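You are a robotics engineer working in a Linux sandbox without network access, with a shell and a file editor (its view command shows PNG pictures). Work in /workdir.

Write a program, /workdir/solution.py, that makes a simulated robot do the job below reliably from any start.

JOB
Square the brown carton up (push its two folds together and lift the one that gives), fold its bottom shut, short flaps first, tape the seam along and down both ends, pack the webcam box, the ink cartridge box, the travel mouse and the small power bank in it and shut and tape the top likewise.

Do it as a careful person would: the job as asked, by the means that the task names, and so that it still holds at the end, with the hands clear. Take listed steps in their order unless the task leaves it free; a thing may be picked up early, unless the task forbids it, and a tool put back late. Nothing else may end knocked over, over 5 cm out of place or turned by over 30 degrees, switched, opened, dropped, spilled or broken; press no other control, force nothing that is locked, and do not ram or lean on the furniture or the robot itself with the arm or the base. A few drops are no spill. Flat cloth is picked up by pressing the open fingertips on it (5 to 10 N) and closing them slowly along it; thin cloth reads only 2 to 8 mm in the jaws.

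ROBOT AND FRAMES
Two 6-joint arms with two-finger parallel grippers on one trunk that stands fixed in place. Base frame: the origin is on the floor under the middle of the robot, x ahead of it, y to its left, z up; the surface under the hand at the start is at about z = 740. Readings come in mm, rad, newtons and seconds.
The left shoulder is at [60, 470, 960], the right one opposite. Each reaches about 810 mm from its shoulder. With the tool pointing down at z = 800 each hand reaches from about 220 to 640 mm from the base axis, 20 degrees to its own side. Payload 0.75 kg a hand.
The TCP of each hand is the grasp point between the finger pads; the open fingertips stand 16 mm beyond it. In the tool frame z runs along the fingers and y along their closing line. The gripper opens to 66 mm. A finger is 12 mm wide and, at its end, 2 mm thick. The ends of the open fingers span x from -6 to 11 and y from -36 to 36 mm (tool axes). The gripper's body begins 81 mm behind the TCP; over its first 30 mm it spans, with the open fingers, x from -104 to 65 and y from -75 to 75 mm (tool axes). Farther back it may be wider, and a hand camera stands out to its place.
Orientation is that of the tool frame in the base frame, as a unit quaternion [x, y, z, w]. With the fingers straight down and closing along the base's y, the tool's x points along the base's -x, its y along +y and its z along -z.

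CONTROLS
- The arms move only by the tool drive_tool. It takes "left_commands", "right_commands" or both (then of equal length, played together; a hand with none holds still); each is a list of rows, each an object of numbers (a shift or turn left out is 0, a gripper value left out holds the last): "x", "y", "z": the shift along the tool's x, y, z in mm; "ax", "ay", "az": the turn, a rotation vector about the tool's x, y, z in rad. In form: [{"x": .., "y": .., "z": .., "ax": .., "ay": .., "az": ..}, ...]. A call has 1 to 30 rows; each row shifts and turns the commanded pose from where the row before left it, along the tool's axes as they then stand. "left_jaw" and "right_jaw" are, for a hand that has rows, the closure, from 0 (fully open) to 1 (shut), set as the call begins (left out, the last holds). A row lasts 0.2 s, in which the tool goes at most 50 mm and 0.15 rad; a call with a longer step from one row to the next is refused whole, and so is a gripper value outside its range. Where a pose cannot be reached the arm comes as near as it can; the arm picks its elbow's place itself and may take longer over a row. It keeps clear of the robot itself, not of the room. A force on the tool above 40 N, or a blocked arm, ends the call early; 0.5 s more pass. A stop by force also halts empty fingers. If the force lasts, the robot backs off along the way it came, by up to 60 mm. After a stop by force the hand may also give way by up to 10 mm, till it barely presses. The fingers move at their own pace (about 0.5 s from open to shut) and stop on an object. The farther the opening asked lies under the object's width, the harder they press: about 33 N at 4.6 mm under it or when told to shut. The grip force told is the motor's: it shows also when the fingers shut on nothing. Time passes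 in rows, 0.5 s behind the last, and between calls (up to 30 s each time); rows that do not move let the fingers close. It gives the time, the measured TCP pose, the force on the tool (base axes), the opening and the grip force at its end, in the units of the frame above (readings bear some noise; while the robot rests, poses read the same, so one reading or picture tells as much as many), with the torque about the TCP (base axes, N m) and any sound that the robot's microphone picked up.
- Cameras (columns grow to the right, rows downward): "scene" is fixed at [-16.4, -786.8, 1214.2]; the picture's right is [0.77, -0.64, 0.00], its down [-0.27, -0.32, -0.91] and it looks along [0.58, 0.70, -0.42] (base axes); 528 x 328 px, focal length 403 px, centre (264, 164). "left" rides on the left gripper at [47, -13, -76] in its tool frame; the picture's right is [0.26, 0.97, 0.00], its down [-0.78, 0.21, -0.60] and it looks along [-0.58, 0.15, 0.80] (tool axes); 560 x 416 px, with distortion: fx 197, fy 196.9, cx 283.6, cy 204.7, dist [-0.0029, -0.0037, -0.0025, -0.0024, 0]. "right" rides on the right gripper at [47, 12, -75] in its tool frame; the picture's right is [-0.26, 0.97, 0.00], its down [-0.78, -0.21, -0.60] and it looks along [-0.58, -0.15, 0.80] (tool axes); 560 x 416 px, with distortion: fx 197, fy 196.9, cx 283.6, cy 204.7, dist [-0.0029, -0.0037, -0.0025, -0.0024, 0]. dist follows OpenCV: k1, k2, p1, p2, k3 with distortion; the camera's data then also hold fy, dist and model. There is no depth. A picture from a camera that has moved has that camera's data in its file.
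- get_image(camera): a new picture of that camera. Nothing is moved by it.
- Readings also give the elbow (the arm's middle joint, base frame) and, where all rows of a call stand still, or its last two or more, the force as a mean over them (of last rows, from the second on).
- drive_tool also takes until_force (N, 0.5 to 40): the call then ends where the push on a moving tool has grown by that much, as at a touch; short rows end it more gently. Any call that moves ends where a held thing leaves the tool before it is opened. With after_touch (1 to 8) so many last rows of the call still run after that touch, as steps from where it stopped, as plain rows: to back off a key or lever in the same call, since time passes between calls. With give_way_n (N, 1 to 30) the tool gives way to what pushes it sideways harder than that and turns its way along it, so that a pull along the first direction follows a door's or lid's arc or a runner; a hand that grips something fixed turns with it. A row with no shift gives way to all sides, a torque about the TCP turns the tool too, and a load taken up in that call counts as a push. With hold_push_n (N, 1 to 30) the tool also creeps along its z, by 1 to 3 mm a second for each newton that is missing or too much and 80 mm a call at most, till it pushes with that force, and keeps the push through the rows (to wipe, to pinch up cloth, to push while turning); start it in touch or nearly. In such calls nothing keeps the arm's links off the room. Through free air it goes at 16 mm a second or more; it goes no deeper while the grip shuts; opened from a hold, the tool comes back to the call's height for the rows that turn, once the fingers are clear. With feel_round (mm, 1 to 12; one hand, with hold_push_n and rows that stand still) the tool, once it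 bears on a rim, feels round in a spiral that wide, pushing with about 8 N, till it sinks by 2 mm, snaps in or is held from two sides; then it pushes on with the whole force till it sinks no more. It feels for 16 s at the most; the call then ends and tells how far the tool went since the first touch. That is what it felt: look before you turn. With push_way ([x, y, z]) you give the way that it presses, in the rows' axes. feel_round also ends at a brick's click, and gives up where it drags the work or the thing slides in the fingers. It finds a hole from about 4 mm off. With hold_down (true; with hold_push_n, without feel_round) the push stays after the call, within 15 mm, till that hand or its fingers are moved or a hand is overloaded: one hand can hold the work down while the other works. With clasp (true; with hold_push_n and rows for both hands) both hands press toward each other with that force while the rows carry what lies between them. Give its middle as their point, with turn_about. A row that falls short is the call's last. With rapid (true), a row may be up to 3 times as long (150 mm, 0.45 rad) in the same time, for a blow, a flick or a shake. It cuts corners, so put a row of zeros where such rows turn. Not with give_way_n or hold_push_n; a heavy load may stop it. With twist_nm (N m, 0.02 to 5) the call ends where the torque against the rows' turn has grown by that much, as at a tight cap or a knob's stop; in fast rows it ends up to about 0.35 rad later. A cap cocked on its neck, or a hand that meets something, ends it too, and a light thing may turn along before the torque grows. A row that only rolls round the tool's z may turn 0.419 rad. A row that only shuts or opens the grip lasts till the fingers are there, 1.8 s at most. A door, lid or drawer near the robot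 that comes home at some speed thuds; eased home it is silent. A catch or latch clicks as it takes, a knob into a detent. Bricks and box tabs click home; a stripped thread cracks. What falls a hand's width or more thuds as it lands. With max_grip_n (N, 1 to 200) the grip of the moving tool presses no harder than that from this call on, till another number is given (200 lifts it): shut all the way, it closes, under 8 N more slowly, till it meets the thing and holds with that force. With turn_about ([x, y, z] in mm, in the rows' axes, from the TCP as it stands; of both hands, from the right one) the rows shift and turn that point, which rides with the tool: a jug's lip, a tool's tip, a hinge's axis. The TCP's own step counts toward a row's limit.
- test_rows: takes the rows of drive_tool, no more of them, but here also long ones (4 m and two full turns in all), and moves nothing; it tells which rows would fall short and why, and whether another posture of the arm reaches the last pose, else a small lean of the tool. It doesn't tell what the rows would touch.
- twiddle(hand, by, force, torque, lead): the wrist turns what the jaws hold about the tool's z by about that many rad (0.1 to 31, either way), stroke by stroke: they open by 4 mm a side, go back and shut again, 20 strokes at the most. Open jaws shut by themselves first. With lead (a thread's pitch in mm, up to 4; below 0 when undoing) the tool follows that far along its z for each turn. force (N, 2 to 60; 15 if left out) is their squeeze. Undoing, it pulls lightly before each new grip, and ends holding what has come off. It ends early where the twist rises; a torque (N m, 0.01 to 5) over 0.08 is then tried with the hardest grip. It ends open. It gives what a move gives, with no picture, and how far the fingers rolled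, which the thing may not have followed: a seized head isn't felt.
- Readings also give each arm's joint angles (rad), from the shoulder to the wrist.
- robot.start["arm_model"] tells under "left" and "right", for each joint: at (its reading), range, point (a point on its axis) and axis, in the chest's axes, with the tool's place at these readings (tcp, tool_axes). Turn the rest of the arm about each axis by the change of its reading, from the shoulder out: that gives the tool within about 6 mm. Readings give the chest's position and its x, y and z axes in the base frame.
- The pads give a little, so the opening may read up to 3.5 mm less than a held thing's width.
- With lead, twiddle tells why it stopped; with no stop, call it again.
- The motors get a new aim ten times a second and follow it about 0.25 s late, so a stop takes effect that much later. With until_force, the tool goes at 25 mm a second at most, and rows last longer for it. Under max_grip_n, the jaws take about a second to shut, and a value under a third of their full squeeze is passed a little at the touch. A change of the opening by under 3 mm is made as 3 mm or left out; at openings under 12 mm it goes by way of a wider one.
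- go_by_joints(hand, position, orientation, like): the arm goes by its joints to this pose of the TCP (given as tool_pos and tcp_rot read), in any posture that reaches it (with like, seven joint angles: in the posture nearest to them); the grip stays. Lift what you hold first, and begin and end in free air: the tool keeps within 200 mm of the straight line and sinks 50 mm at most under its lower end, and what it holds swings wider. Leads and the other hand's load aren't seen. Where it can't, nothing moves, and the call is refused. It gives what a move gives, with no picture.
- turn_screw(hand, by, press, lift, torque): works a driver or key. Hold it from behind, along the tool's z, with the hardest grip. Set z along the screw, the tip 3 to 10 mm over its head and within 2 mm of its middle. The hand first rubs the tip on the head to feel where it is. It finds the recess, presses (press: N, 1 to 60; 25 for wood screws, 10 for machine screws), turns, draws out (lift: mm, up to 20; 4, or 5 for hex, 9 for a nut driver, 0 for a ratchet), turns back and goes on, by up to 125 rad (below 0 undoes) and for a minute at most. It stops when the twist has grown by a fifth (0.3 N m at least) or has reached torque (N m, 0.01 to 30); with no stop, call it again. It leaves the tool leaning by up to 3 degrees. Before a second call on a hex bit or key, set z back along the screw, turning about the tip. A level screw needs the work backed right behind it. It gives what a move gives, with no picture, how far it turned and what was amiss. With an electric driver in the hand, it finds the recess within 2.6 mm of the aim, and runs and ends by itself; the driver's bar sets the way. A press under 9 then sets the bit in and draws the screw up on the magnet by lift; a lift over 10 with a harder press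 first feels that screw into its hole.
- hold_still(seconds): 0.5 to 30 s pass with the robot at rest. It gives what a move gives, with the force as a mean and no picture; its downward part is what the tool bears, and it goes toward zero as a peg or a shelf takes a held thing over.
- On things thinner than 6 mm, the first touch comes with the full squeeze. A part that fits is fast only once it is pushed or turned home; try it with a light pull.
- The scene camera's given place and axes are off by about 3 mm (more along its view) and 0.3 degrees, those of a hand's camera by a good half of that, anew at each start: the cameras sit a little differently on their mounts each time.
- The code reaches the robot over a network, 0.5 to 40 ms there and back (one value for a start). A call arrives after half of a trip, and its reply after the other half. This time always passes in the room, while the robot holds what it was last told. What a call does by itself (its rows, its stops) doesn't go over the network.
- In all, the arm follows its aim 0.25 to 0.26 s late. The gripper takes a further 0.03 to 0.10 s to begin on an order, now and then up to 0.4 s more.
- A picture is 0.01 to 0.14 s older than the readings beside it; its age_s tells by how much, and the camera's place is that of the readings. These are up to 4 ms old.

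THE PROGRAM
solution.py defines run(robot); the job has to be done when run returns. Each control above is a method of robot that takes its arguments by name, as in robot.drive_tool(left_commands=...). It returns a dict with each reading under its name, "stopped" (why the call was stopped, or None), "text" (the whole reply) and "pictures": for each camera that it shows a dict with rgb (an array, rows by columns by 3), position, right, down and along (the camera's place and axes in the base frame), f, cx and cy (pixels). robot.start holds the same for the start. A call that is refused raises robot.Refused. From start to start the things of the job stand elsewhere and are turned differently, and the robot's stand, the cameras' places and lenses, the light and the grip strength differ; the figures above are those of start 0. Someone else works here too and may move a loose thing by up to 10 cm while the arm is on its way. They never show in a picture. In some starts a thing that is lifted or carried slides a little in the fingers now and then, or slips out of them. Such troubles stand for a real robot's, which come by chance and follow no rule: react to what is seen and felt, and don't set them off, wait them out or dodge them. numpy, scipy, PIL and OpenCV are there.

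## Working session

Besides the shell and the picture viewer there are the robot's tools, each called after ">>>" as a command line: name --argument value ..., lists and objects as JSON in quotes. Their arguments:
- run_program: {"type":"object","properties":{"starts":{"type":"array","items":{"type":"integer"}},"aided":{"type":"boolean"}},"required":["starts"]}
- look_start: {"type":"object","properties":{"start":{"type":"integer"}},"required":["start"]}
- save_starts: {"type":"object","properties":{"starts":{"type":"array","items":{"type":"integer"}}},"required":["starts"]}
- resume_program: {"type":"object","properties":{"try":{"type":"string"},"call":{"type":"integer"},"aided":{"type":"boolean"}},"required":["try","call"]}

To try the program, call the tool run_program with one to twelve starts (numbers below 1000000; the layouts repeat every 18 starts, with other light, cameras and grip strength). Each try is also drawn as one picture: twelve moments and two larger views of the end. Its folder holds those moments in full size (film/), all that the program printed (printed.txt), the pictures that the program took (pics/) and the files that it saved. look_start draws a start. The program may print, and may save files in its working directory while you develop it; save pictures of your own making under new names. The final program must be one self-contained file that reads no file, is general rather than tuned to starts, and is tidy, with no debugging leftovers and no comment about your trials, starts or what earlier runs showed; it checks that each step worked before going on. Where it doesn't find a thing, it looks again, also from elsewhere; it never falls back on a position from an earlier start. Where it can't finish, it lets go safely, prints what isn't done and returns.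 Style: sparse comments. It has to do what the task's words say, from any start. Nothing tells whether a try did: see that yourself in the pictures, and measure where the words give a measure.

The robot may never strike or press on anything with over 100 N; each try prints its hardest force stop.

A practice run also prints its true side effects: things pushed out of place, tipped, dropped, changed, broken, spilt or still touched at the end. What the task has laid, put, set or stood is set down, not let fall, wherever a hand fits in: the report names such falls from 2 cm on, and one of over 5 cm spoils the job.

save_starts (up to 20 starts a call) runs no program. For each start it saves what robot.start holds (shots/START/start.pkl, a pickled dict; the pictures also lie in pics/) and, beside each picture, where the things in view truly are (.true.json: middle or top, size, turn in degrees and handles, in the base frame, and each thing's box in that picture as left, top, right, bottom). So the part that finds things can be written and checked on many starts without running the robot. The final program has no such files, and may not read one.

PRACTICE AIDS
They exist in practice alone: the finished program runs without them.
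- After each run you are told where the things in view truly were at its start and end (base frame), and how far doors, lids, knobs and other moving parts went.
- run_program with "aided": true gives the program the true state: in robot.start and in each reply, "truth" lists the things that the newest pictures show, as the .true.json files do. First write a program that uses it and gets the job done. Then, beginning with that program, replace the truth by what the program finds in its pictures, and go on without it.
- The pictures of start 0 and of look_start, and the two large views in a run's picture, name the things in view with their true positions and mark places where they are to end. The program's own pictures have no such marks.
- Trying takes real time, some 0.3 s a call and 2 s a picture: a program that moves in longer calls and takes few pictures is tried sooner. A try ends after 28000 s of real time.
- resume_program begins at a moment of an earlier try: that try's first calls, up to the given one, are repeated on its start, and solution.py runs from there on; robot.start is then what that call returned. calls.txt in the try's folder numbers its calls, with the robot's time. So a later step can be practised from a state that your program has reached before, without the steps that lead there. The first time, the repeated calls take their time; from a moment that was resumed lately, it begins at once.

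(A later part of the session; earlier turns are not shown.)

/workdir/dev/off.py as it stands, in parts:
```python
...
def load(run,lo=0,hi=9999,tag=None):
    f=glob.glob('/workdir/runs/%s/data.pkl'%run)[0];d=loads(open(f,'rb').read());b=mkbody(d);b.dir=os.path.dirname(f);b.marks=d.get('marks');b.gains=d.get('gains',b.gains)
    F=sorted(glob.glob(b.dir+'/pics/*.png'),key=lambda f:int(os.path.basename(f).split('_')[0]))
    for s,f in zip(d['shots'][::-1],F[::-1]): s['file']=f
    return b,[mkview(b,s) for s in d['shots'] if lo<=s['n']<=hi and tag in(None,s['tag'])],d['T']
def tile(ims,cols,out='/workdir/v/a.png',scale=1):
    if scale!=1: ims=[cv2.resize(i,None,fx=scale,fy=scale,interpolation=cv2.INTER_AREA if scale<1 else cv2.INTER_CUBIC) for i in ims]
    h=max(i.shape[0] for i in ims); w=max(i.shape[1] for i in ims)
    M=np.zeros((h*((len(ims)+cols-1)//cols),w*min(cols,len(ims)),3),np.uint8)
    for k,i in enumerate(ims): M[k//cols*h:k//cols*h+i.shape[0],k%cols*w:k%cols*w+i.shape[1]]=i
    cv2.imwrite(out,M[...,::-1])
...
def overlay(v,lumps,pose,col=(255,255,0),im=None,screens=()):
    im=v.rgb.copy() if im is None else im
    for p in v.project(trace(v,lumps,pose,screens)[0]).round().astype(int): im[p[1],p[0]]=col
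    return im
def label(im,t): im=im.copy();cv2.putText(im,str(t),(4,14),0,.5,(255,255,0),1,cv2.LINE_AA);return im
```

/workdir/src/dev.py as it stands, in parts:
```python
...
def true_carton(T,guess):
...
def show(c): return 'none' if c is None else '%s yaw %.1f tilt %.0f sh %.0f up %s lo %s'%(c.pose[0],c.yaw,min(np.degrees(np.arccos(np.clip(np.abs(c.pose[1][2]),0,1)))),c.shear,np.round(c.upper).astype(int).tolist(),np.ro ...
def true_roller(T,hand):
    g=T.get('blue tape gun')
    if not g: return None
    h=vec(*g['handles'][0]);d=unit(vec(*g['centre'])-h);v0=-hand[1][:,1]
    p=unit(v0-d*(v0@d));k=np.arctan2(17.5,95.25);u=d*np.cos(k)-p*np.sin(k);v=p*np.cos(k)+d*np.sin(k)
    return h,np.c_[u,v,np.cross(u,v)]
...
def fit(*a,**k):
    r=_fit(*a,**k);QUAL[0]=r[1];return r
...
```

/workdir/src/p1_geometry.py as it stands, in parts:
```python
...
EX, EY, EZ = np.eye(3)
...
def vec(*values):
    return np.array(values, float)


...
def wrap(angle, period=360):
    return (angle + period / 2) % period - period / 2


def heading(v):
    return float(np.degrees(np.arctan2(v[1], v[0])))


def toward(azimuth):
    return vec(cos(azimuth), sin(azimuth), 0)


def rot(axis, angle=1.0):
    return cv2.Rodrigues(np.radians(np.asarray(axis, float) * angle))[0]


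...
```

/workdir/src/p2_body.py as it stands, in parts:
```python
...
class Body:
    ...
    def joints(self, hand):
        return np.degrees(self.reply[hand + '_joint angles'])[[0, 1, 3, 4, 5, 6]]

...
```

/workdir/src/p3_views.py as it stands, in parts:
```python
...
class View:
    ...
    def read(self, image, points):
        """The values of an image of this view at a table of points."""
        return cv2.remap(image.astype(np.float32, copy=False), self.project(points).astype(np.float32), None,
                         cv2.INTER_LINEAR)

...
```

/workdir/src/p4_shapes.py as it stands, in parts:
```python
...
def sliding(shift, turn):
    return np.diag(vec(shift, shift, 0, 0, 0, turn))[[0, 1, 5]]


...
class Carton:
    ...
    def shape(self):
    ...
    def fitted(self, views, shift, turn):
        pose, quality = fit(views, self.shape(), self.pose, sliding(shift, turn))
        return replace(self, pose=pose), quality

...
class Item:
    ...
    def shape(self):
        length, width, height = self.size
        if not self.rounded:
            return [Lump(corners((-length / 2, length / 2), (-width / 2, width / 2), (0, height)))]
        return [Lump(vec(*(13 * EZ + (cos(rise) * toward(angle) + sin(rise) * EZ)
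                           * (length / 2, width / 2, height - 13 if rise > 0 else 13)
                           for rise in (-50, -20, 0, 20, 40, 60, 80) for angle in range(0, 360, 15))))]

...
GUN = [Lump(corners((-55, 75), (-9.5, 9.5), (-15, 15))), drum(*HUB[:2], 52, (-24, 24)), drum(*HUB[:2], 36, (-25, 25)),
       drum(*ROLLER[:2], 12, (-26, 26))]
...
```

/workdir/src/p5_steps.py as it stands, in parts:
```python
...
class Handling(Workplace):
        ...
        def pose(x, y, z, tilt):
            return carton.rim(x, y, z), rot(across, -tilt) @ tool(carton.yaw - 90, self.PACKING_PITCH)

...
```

View /workdir/v/a.png

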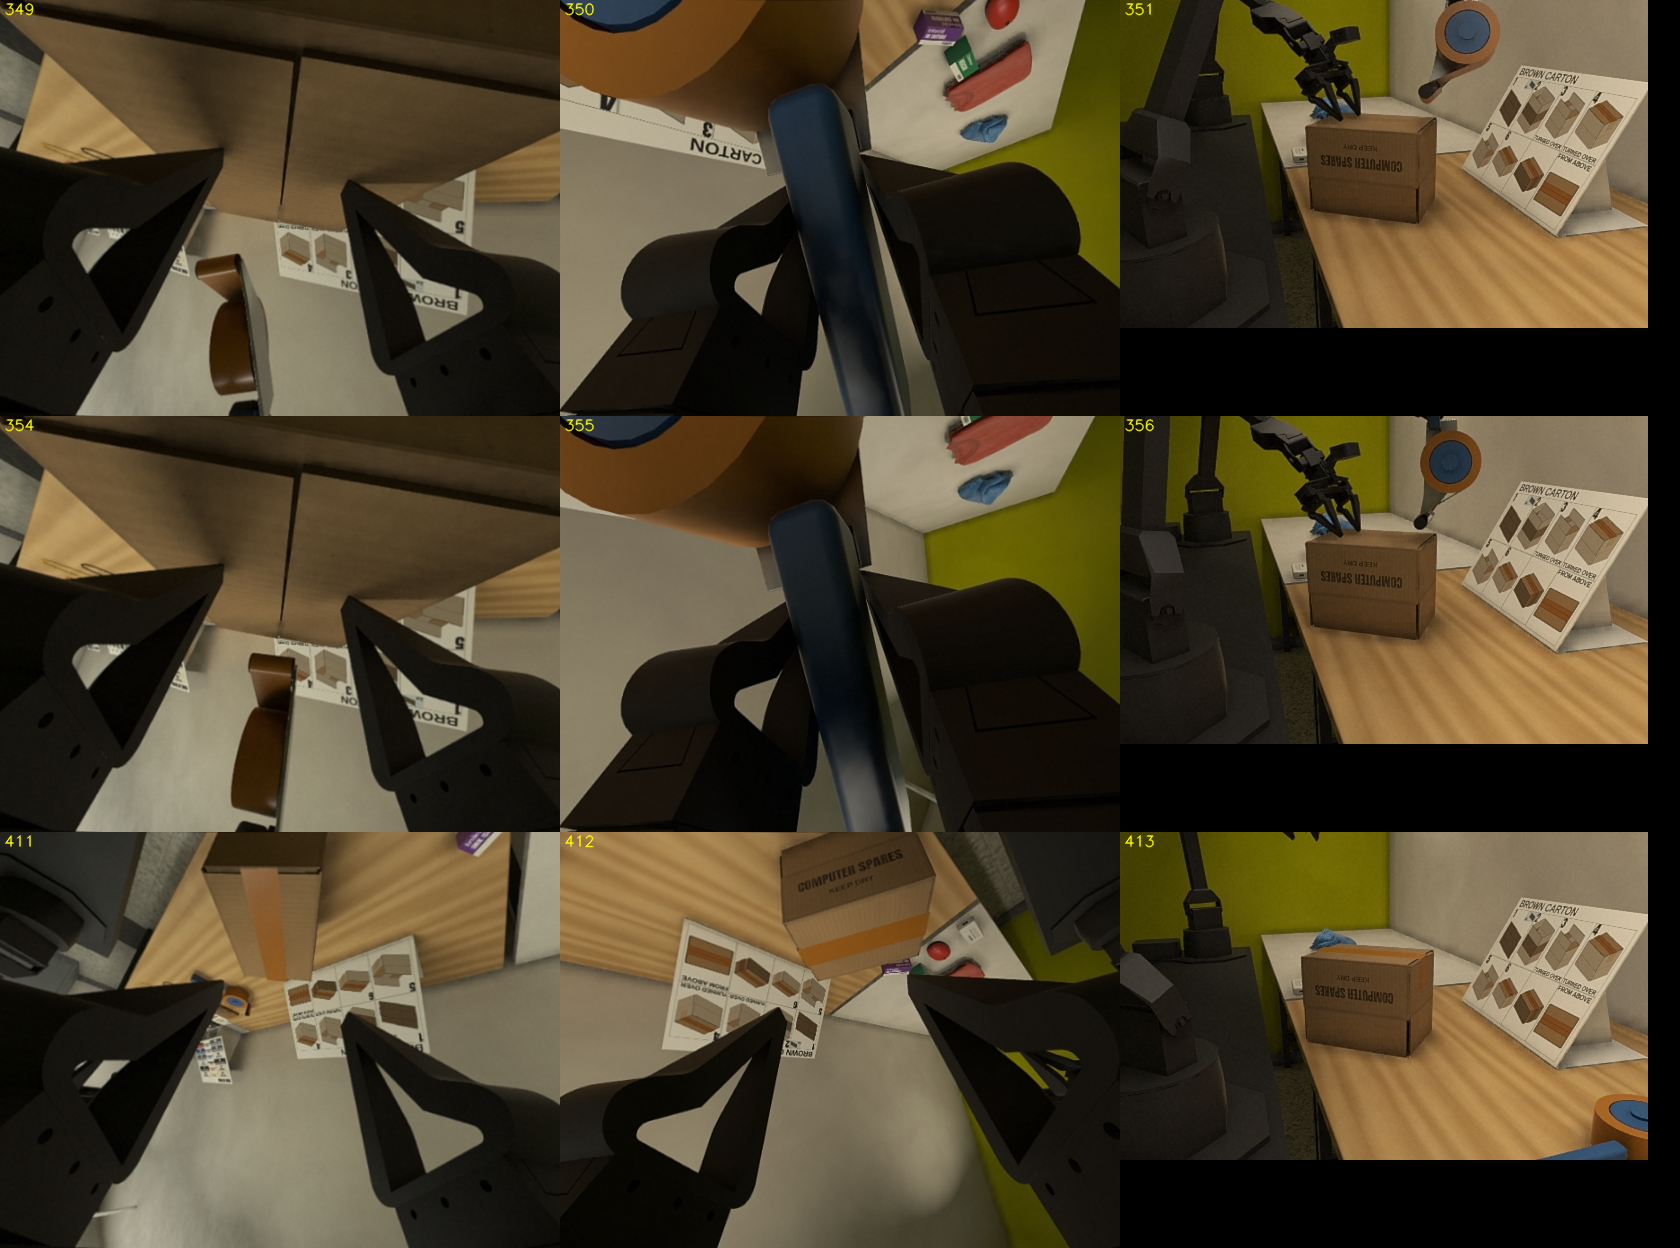

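```bash
cd /workdir; export OMP_NUM_THREADS=1 OPENBLAS_NUM_THREADS=1; cat > dev/t10.py <<'E'
exec(open('/workdir/dev/off.py').read())
ims=[]
for run,ns in (('059_start17',(93,99,124,126)),('059_start0',(156,162,193,197,201))):
    b,V,T=load(run,min(ns),max(ns))
    ims+=[label(v.rgb[:330],v.n) for v in V if v.n in ns]
tile(ims,3)
E
python dev/t10.py; cut -c1-150 runs/059_start0/log.txt | head -32;  cut -c1-150 runs/059_start8/log.txt | head -14
```

```text
== survey call 0 clock 0.0 real 0
== clear call 29 clock 29.8 real 110
  37 64s item small  140 cpu 0.4 ([441.0, 144.0], 83) ('err', [-1.0, 6.0], 1, 0)
  44 73s item small  45 cpu 0.4 ([442.0, 145.0], 82) ('err', [0.0, 7.0], 0, 0)
  49 76s item small  45 cpu 0.4 ([445.0, 144.0], 82) ('err', [3.0, 6.0], 0, 0)
  61 97s item small  140 cpu 0.5 ([419.0, 435.0], 145) ('err', [-15.0, 140.0], 56, 0)
  65 100s item small  140 cpu 0.4 ([441.0, 415.0], 0) ('err', [7.0, 120.0], -89, 0)
  71 105s item small  45 cpu 0.4 ([426.0, 408.0], 3) ('err', [-8.0, 113.0], -86, 0)
  78 110s item small  45 cpu 0.4 ([459.0, 406.0], 1) ('err', [25.0, 111.0], -88, 0)
  83 114s item small  140 cpu 0.5 ([409.0, 399.0], -5) ('err', [-25.0, 104.0], 86, 0)
  89 119s item small  45 cpu 0.4 ([393.0, 398.0], -6) ('err', [-41.0, 103.0], 85, 0)
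  95 123s item small  45 cpu 0.4 ([424.0, 392.0], -2) ('err', [-10.0, 97.0], 89, 0)
  100 127s item small  140 cpu 0.4 ([431.0, 300.0], 89) ('err', [-3.0, 5.0], 0, 0)
  106 135s item small  45 cpu 0.5 ([433.0, 283.0], 89) ('err', [-1.0, -12.0], 0, 0)
  113 139s item small  45 cpu 0.4 ([433.0, 301.0], 89) ('err', [-1.0, 6.0], 0, 0)
  125 161s item small  140 cpu 0.4 ([322.0, 211.0], -177) ('err', [-111.0, -84.0], -89, 0)
  129 163s item small  140 cpu 0.4 ([429.0, 283.0], 92) ('err', [-4.0, -12.0], 0, 0)
  135 172s item small  45 cpu 0.5 ([432.0, 299.0], 88) ('err', [-1.0, 4.0], -4, 0)
  142 177s item small  45 cpu 0.6 ([437.0, 291.0], 79) ('err', [4.0, -4.0], -13, 0)
  154 197s item small  140 cpu 0.5 ([429.0, 290.0], 101) ('err', [-5.0, 4.0], 0, 0)
  158 199s item small  140 cpu 0.4 ([329.0, 211.0], 1) ('err', [-105.0, -75.0], 80, 0)
  164 205s item small  45 cpu 0.3 ([317.0, 257.0], 1) ('err', [-117.0, -29.0], 80, 0)
  169 209s item small  140 cpu 0.5 ([431.0, 282.0], 99) ('err', [-3.0, -4.0], -2, 0)
  175 218s item small  45 cpu 0.6 ([433.0, 296.0], 102) ('err', [-1.0, 10.0], 1, 0)
  182 223s item small  45 cpu 0.5 ([432.0, 290.0], 107) ('err', [-2.0, 4.0], 6, 0)
  195 246s item small  140 cpu 0.5 None [433.0, 293.0, 751.0]
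  199 249s item small  200 cpu 0.6 None [433.0, 293.0, 751.0]
  203 252s item small  450 cpu 0.6 None [433.0, 293.0, 751.0]
FAILED clear Traceback (most recent call last):
  File "solution.py", line 1627, in devrun
    f();dump()
    ~^^
== survey call 0 clock 0.0 real 0
== clear call 29 clock 29.4 real 111
  37 64s item travel 140 cpu 0.2 ([470.0, 180.0], 29) ('err', [-4.0, -3.0], -2, 0)
  43 70s item travel 45 cpu 0.2 ([469.0, 177.0], 31) ('err', [-5.0, -6.0], 0, 0)
  49 73s item travel 45 cpu 0.3 ([468.0, 178.0], 34) ('err', [-6.0, -5.0], 3, 0)
  61 89s item travel 140 cpu 0.2 ([431.0, 268.0], -5) ('err', [-3.0, -3.0], -2, 0)
  65 90s item travel 140 cpu 0.2 ([431.0, 267.0], -4) ('err', [-3.0, -4.0], -1, 0)
  71 96s item travel 45 cpu 0.3 ([431.0, 266.0], -2) ('err', [-3.0, -5.0], 1, 0)
  77 99s item travel 45 cpu 0.3 ([432.0, 267.0], -5) ('err', [-2.0, -4.0], -2, 0)
  89 115s item travel 140 cpu 0.2 ([428.0, 268.0], -1) ('err', [-4.0, -3.0], -2, 0)
  93 117s item travel 140 cpu 0.2 ([428.0, 267.0], -2) ('err', [-4.0, -4.0], -3, 0)
  99 122s item travel 45 cpu 0.2 ([429.0, 267.0], -1) ('err', [-3.0, -4.0], -2, 0)
  104 124s item travel 45 cpu 0.2 ([429.0, 268.0], 3) ('err', [-3.0, -3.0], 2, 0)
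  116 139s item travel 140 cpu 0.2 ([430.0, 269.0], -5) ('err', [-2.0, -3.0], -3, 0)
```

View /workdir/v/a.png

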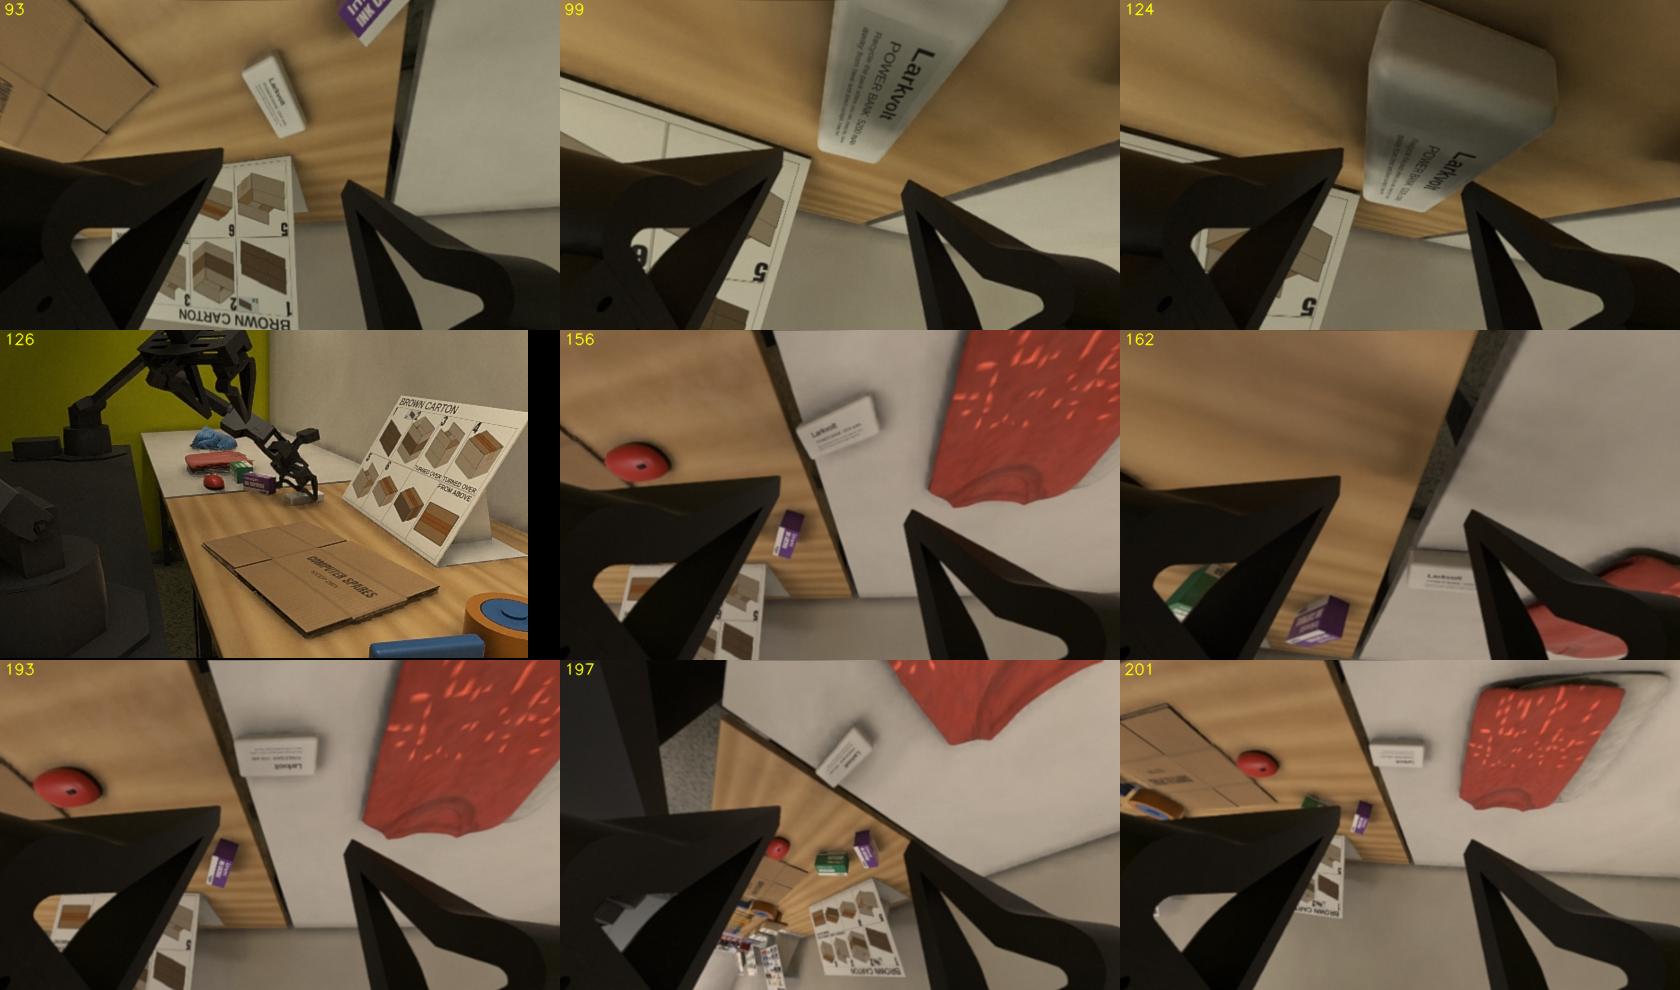

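```bash
cd /workdir; export OMP_NUM_THREADS=1 OPENBLAS_NUM_THREADS=1; cat >> dev/off.py <<'E'
def marks(run,what):
    b,V,T=load(run)
    for m in b.marks:
        if m['what'] in what.split():
            W=[v for v in V if m['n0']<v.n<=m['n']]
            if W: yield b,m,W,W[-1].T
def true_item(T,item):
    t=T.get(item.name)
    return t and replace(item,pose=(vec(*t['centre'][:2],740),rot(EZ,t['yaw']+90*(t['size'][0]<t['size'][1]))))
E
cat > dev/t10.py <<'E'
exec(open('/workdir/dev/off.py').read())
rng=np.random.default_rng(1)
for run in ('059_start17','059_start0','059_start8'):
    seen={}
    for b,m,W,T in marks(run,'item'):
        it=true_item(T,m['item'])
        if not it: continue
        h=W[0].position[2]-740;key=(it.name,int(h/25),int(it.pose[0][1]/60))
        if key in seen: continue
        seen[key]=1;o=[]
        for VV in (W[:1],W):
            p,q=fit(VV,it.shape(),(it.pose[0]+vec(5,-5,0),rot(EZ,4)@it.pose[1]),sliding(14,10));e=(p[0]-it.pose[0])@it.pose[1]
            f=[fit(VV,it.shape(),(it.pose[0]+it.pose[1]@(60*toward(a)),it.pose[1]),sliding(14,10))[1] for a in(0,90,180,270,45)]
            o.append('q %.2f err %s %.0f false %s'%(q,e[:2],wrap(heading(p[1][:,0])-heading(it.pose[1][:,0]),180),(100*np.array(f)).astype(int)))
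        print(run[-3:],m['n'],it.name[:5],'h %.0f'%h,*o)
E
python dev/t10.py
```

```text
t17 37 trave h 282 q 0.73 err [-0.7 -1.1] -4 false [ 9 17 14 17 11] q 0.71 err [-0.2 -1.1] -1 false [15 20 15 15 13]
t17 44 trave h 139 q 0.75 err [ 1.  -0.4] -6 false [25 14 25 17 28] q 0.71 err [ 0.3 -0.2] -3 false [21 15 23 14 23]
t17 51 trave h 93 q 0.80 err [-0.5 -0.3] -2 false [25 16 24 17 33] q 0.74 err [ 0.1 -0.3] -3 false [24 14 21 17 23]
t17 63 trave h 278 q 0.67 err [-1.9 -0.1] 2 false [ 5 13  2 14  7] q 0.67 err [-1.1  0.3] 0 false [ 2  9 12 14  7]
t17 67 webca h 282 q 0.74 err [-0.1  1.2] -1 false [23 38 20 27 13] q 0.70 err [0.2 0.8] -0 false [24 25 19 25 15]
t17 73 webca h 156 q 0.80 err [0.2 0.8] -0 false [40 37 26 29 25] q 0.76 err [0.3 0.8] -0 false [32 28 19 29 24]
t17 79 webca h 118 q 0.82 err [-0.2  1. ] -0 false [43 29 37 24 34] q 0.77 err [-0.2  0.7] -1 false [35 26 29 25 28]
t17 91 webca h 276 q 0.67 err [-1.3 -2.2] -0 false [20 26 23 18 24] q 0.60 err [-1.2 -2.2] -0 false [14 18 21 16 13]
t17 95 small h 258 q 0.67 err [-1.1 -1.5] -1 false [20 19 27 23 18] q 0.63 err [-2. -1.] 0 false [24 23 24 23 24]
t17 101 small h 89 q 0.74 err [-4.5 -3.5] 0 false [29 19 23 51 19] q 0.67 err [-3.6 -3.5] 0 false [27 27 16 46 22]
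t17 107 small h 66 q 0.68 err [ 2.8 -2. ] -0 false [37 36 35 55 35] q 0.64 err [ 2.8 -2. ] -0 false [32 35 25 48 31]
t17 112 small h 249 q 0.67 err [-1.6 -1.7] -1 false [24 17 27 28 19] q 0.63 err [-1.6 -1.7] -1 false [25 22 25 27 27]
t17 231 small h 277 q 0.63 err [1.2 1.4] -0 false [13 26 26 28 19] q 0.56 err [1.6 1.2] -1 false [22 25 23 26 25]
rt0 37 small h 275 q 0.68 err [-5.9 -2. ] 1 false [24 25 36 19 20] q 0.58 err [-5.9 -2.1] 1 false [24 20 27 21 15]
rt0 44 small h 125 q 0.76 err [-6.8 -0.3] -0 false [52 59 20 43 56] q 0.65 err [-6.6  0.6] 1 false [41 46 19 34 41]
rt0 49 small h 86 q 0.74 err [-6.4  1.7] -0 false [47 59 11 40 58] q 0.69 err [-6.4  1.4] 1 false [38 47 10 30 45]
rt0 61 small h 274 q 0.57 err [4.5 2.6] 1 false [25 29 16 31 13] q 0.43 err [4.8 2.5] 1 false [25 20 18 18 12]
rt0 65 small h 275 q 0.46 err [6.6 3. ] 1 false [18 29 11 28 18] q 0.39 err [6.6 3. ] 1 false [22 19 14 18 14]
rt0 71 small h 133 q 0.72 err [4.3 1.4] 0 false [37 50 30 19 40] q 0.60 err [3.6 1.4] 1 false [34 34 19 26 30]
rt0 78 small h 104 q 0.78 err [4.2 1.9] 2 false [50 46 32  0 58] q 0.63 err [4.7 2.3] 1 false [42 33 18 20 42]
rt0 113 small h 91 q 0.70 err [-3.4  0.9] 2 false [21 51 25 58 25] q 0.62 err [-3.7  1.6] 2 false [19 39 24 49 20]
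rt0 199 small h 332 q 0.51 err [-5.4 -3.5] 2 false [14 24 27 22 11] q 0.40 err [ 1.8 -3.5] 2 false [18 16 28 14 14]
rt8 37 trave h 277 q 0.70 err [-4.7 -0.2] -3 false [ 8 18 23 19 11] q 0.65 err [-5.  -0.3] -1 false [11 12 21 18 13]
rt8 43 trave h 136 q 0.83 err [-6.7 -2.4] -1 false [15 21 33 20 17] q 0.77 err [-6.7 -2.4] -1 false [11 15 29 17 14]
rt8 49 trave h 91 q 0.82 err [-6.3 -1.7] 5 false [ 2 17 25 24 36] q 0.80 err [-6.7 -1.9] 4 false [ 2 14 24 21 36]
rt8 61 trave h 271 q 0.74 err [-2.5 -3.6] -1 false [ 1 20 17 13  7] q 0.64 err [-2.5 -3.6] -1 false [14 22 24 10 13]
rt8 71 trave h 137 q 0.82 err [-2.2 -4.5] 1 false [ 8 35 23 14 28] q 0.74 err [-3.1 -4.4] -0 false [10 31 29 11 27]
rt8 77 trave h 91 q 0.84 err [-1.5 -3.4] -0 false [20 23 34 19 34] q 0.77 err [-1.5 -3.6] -1 false [19 18 34 14 26]
```

```bash
cd /workdir; export OMP_NUM_THREADS=1 OPENBLAS_NUM_THREADS=1; cat > dev/t10.py <<'E'
exec(open('/workdir/dev/off.py').read())
ims=[]
for b,m,W,T in marks('059_start17','flaps gun'):
    if m['n'] in (333,356):
        b.reply=W[0].reply if hasattr(W[0],'reply') else b.reply
        c=true_carton(T,m['carton']);print(m['n'],show(c))
        c2,q=replace(c,shear=90).fitted(W,20,8);print(q,show(c2))
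        for v in W:
            im=overlay(v,c.shape(),c.pose)
            if m['what']=='gun':
                a=b.arms['right'];h=a.pose(v.joints['right']+a.offsets);g=true_roller(T,h);im=overlay(v,GUN,g,(0,255,255),im)
            ims.append(im[:330])
tile(ims,3,scale=1.15)
E
python dev/t10.py
```

```text
333 [400.  -55.4 866.1] yaw -36.3 tilt 0 sh 90 up [90, 90, 90, 90] lo [0, 0, 0, 8]
0.7576640426672058 [400.9 -58.5 866.1] yaw -36.0 tilt 0 sh 90 up [90, 90, 90, 90] lo [0, 0, 0, 8]
356 [401.1 -54.5 866.4] yaw -36.2 tilt 0 sh 90 up [90, 90, 90, 90] lo [0, 0, 0, 7]
0.7869475541194381 [402.  -52.  866.4] yaw -34.8 tilt 0 sh 90 up [90, 90, 90, 90] lo [0, 0, 0, 7]
```

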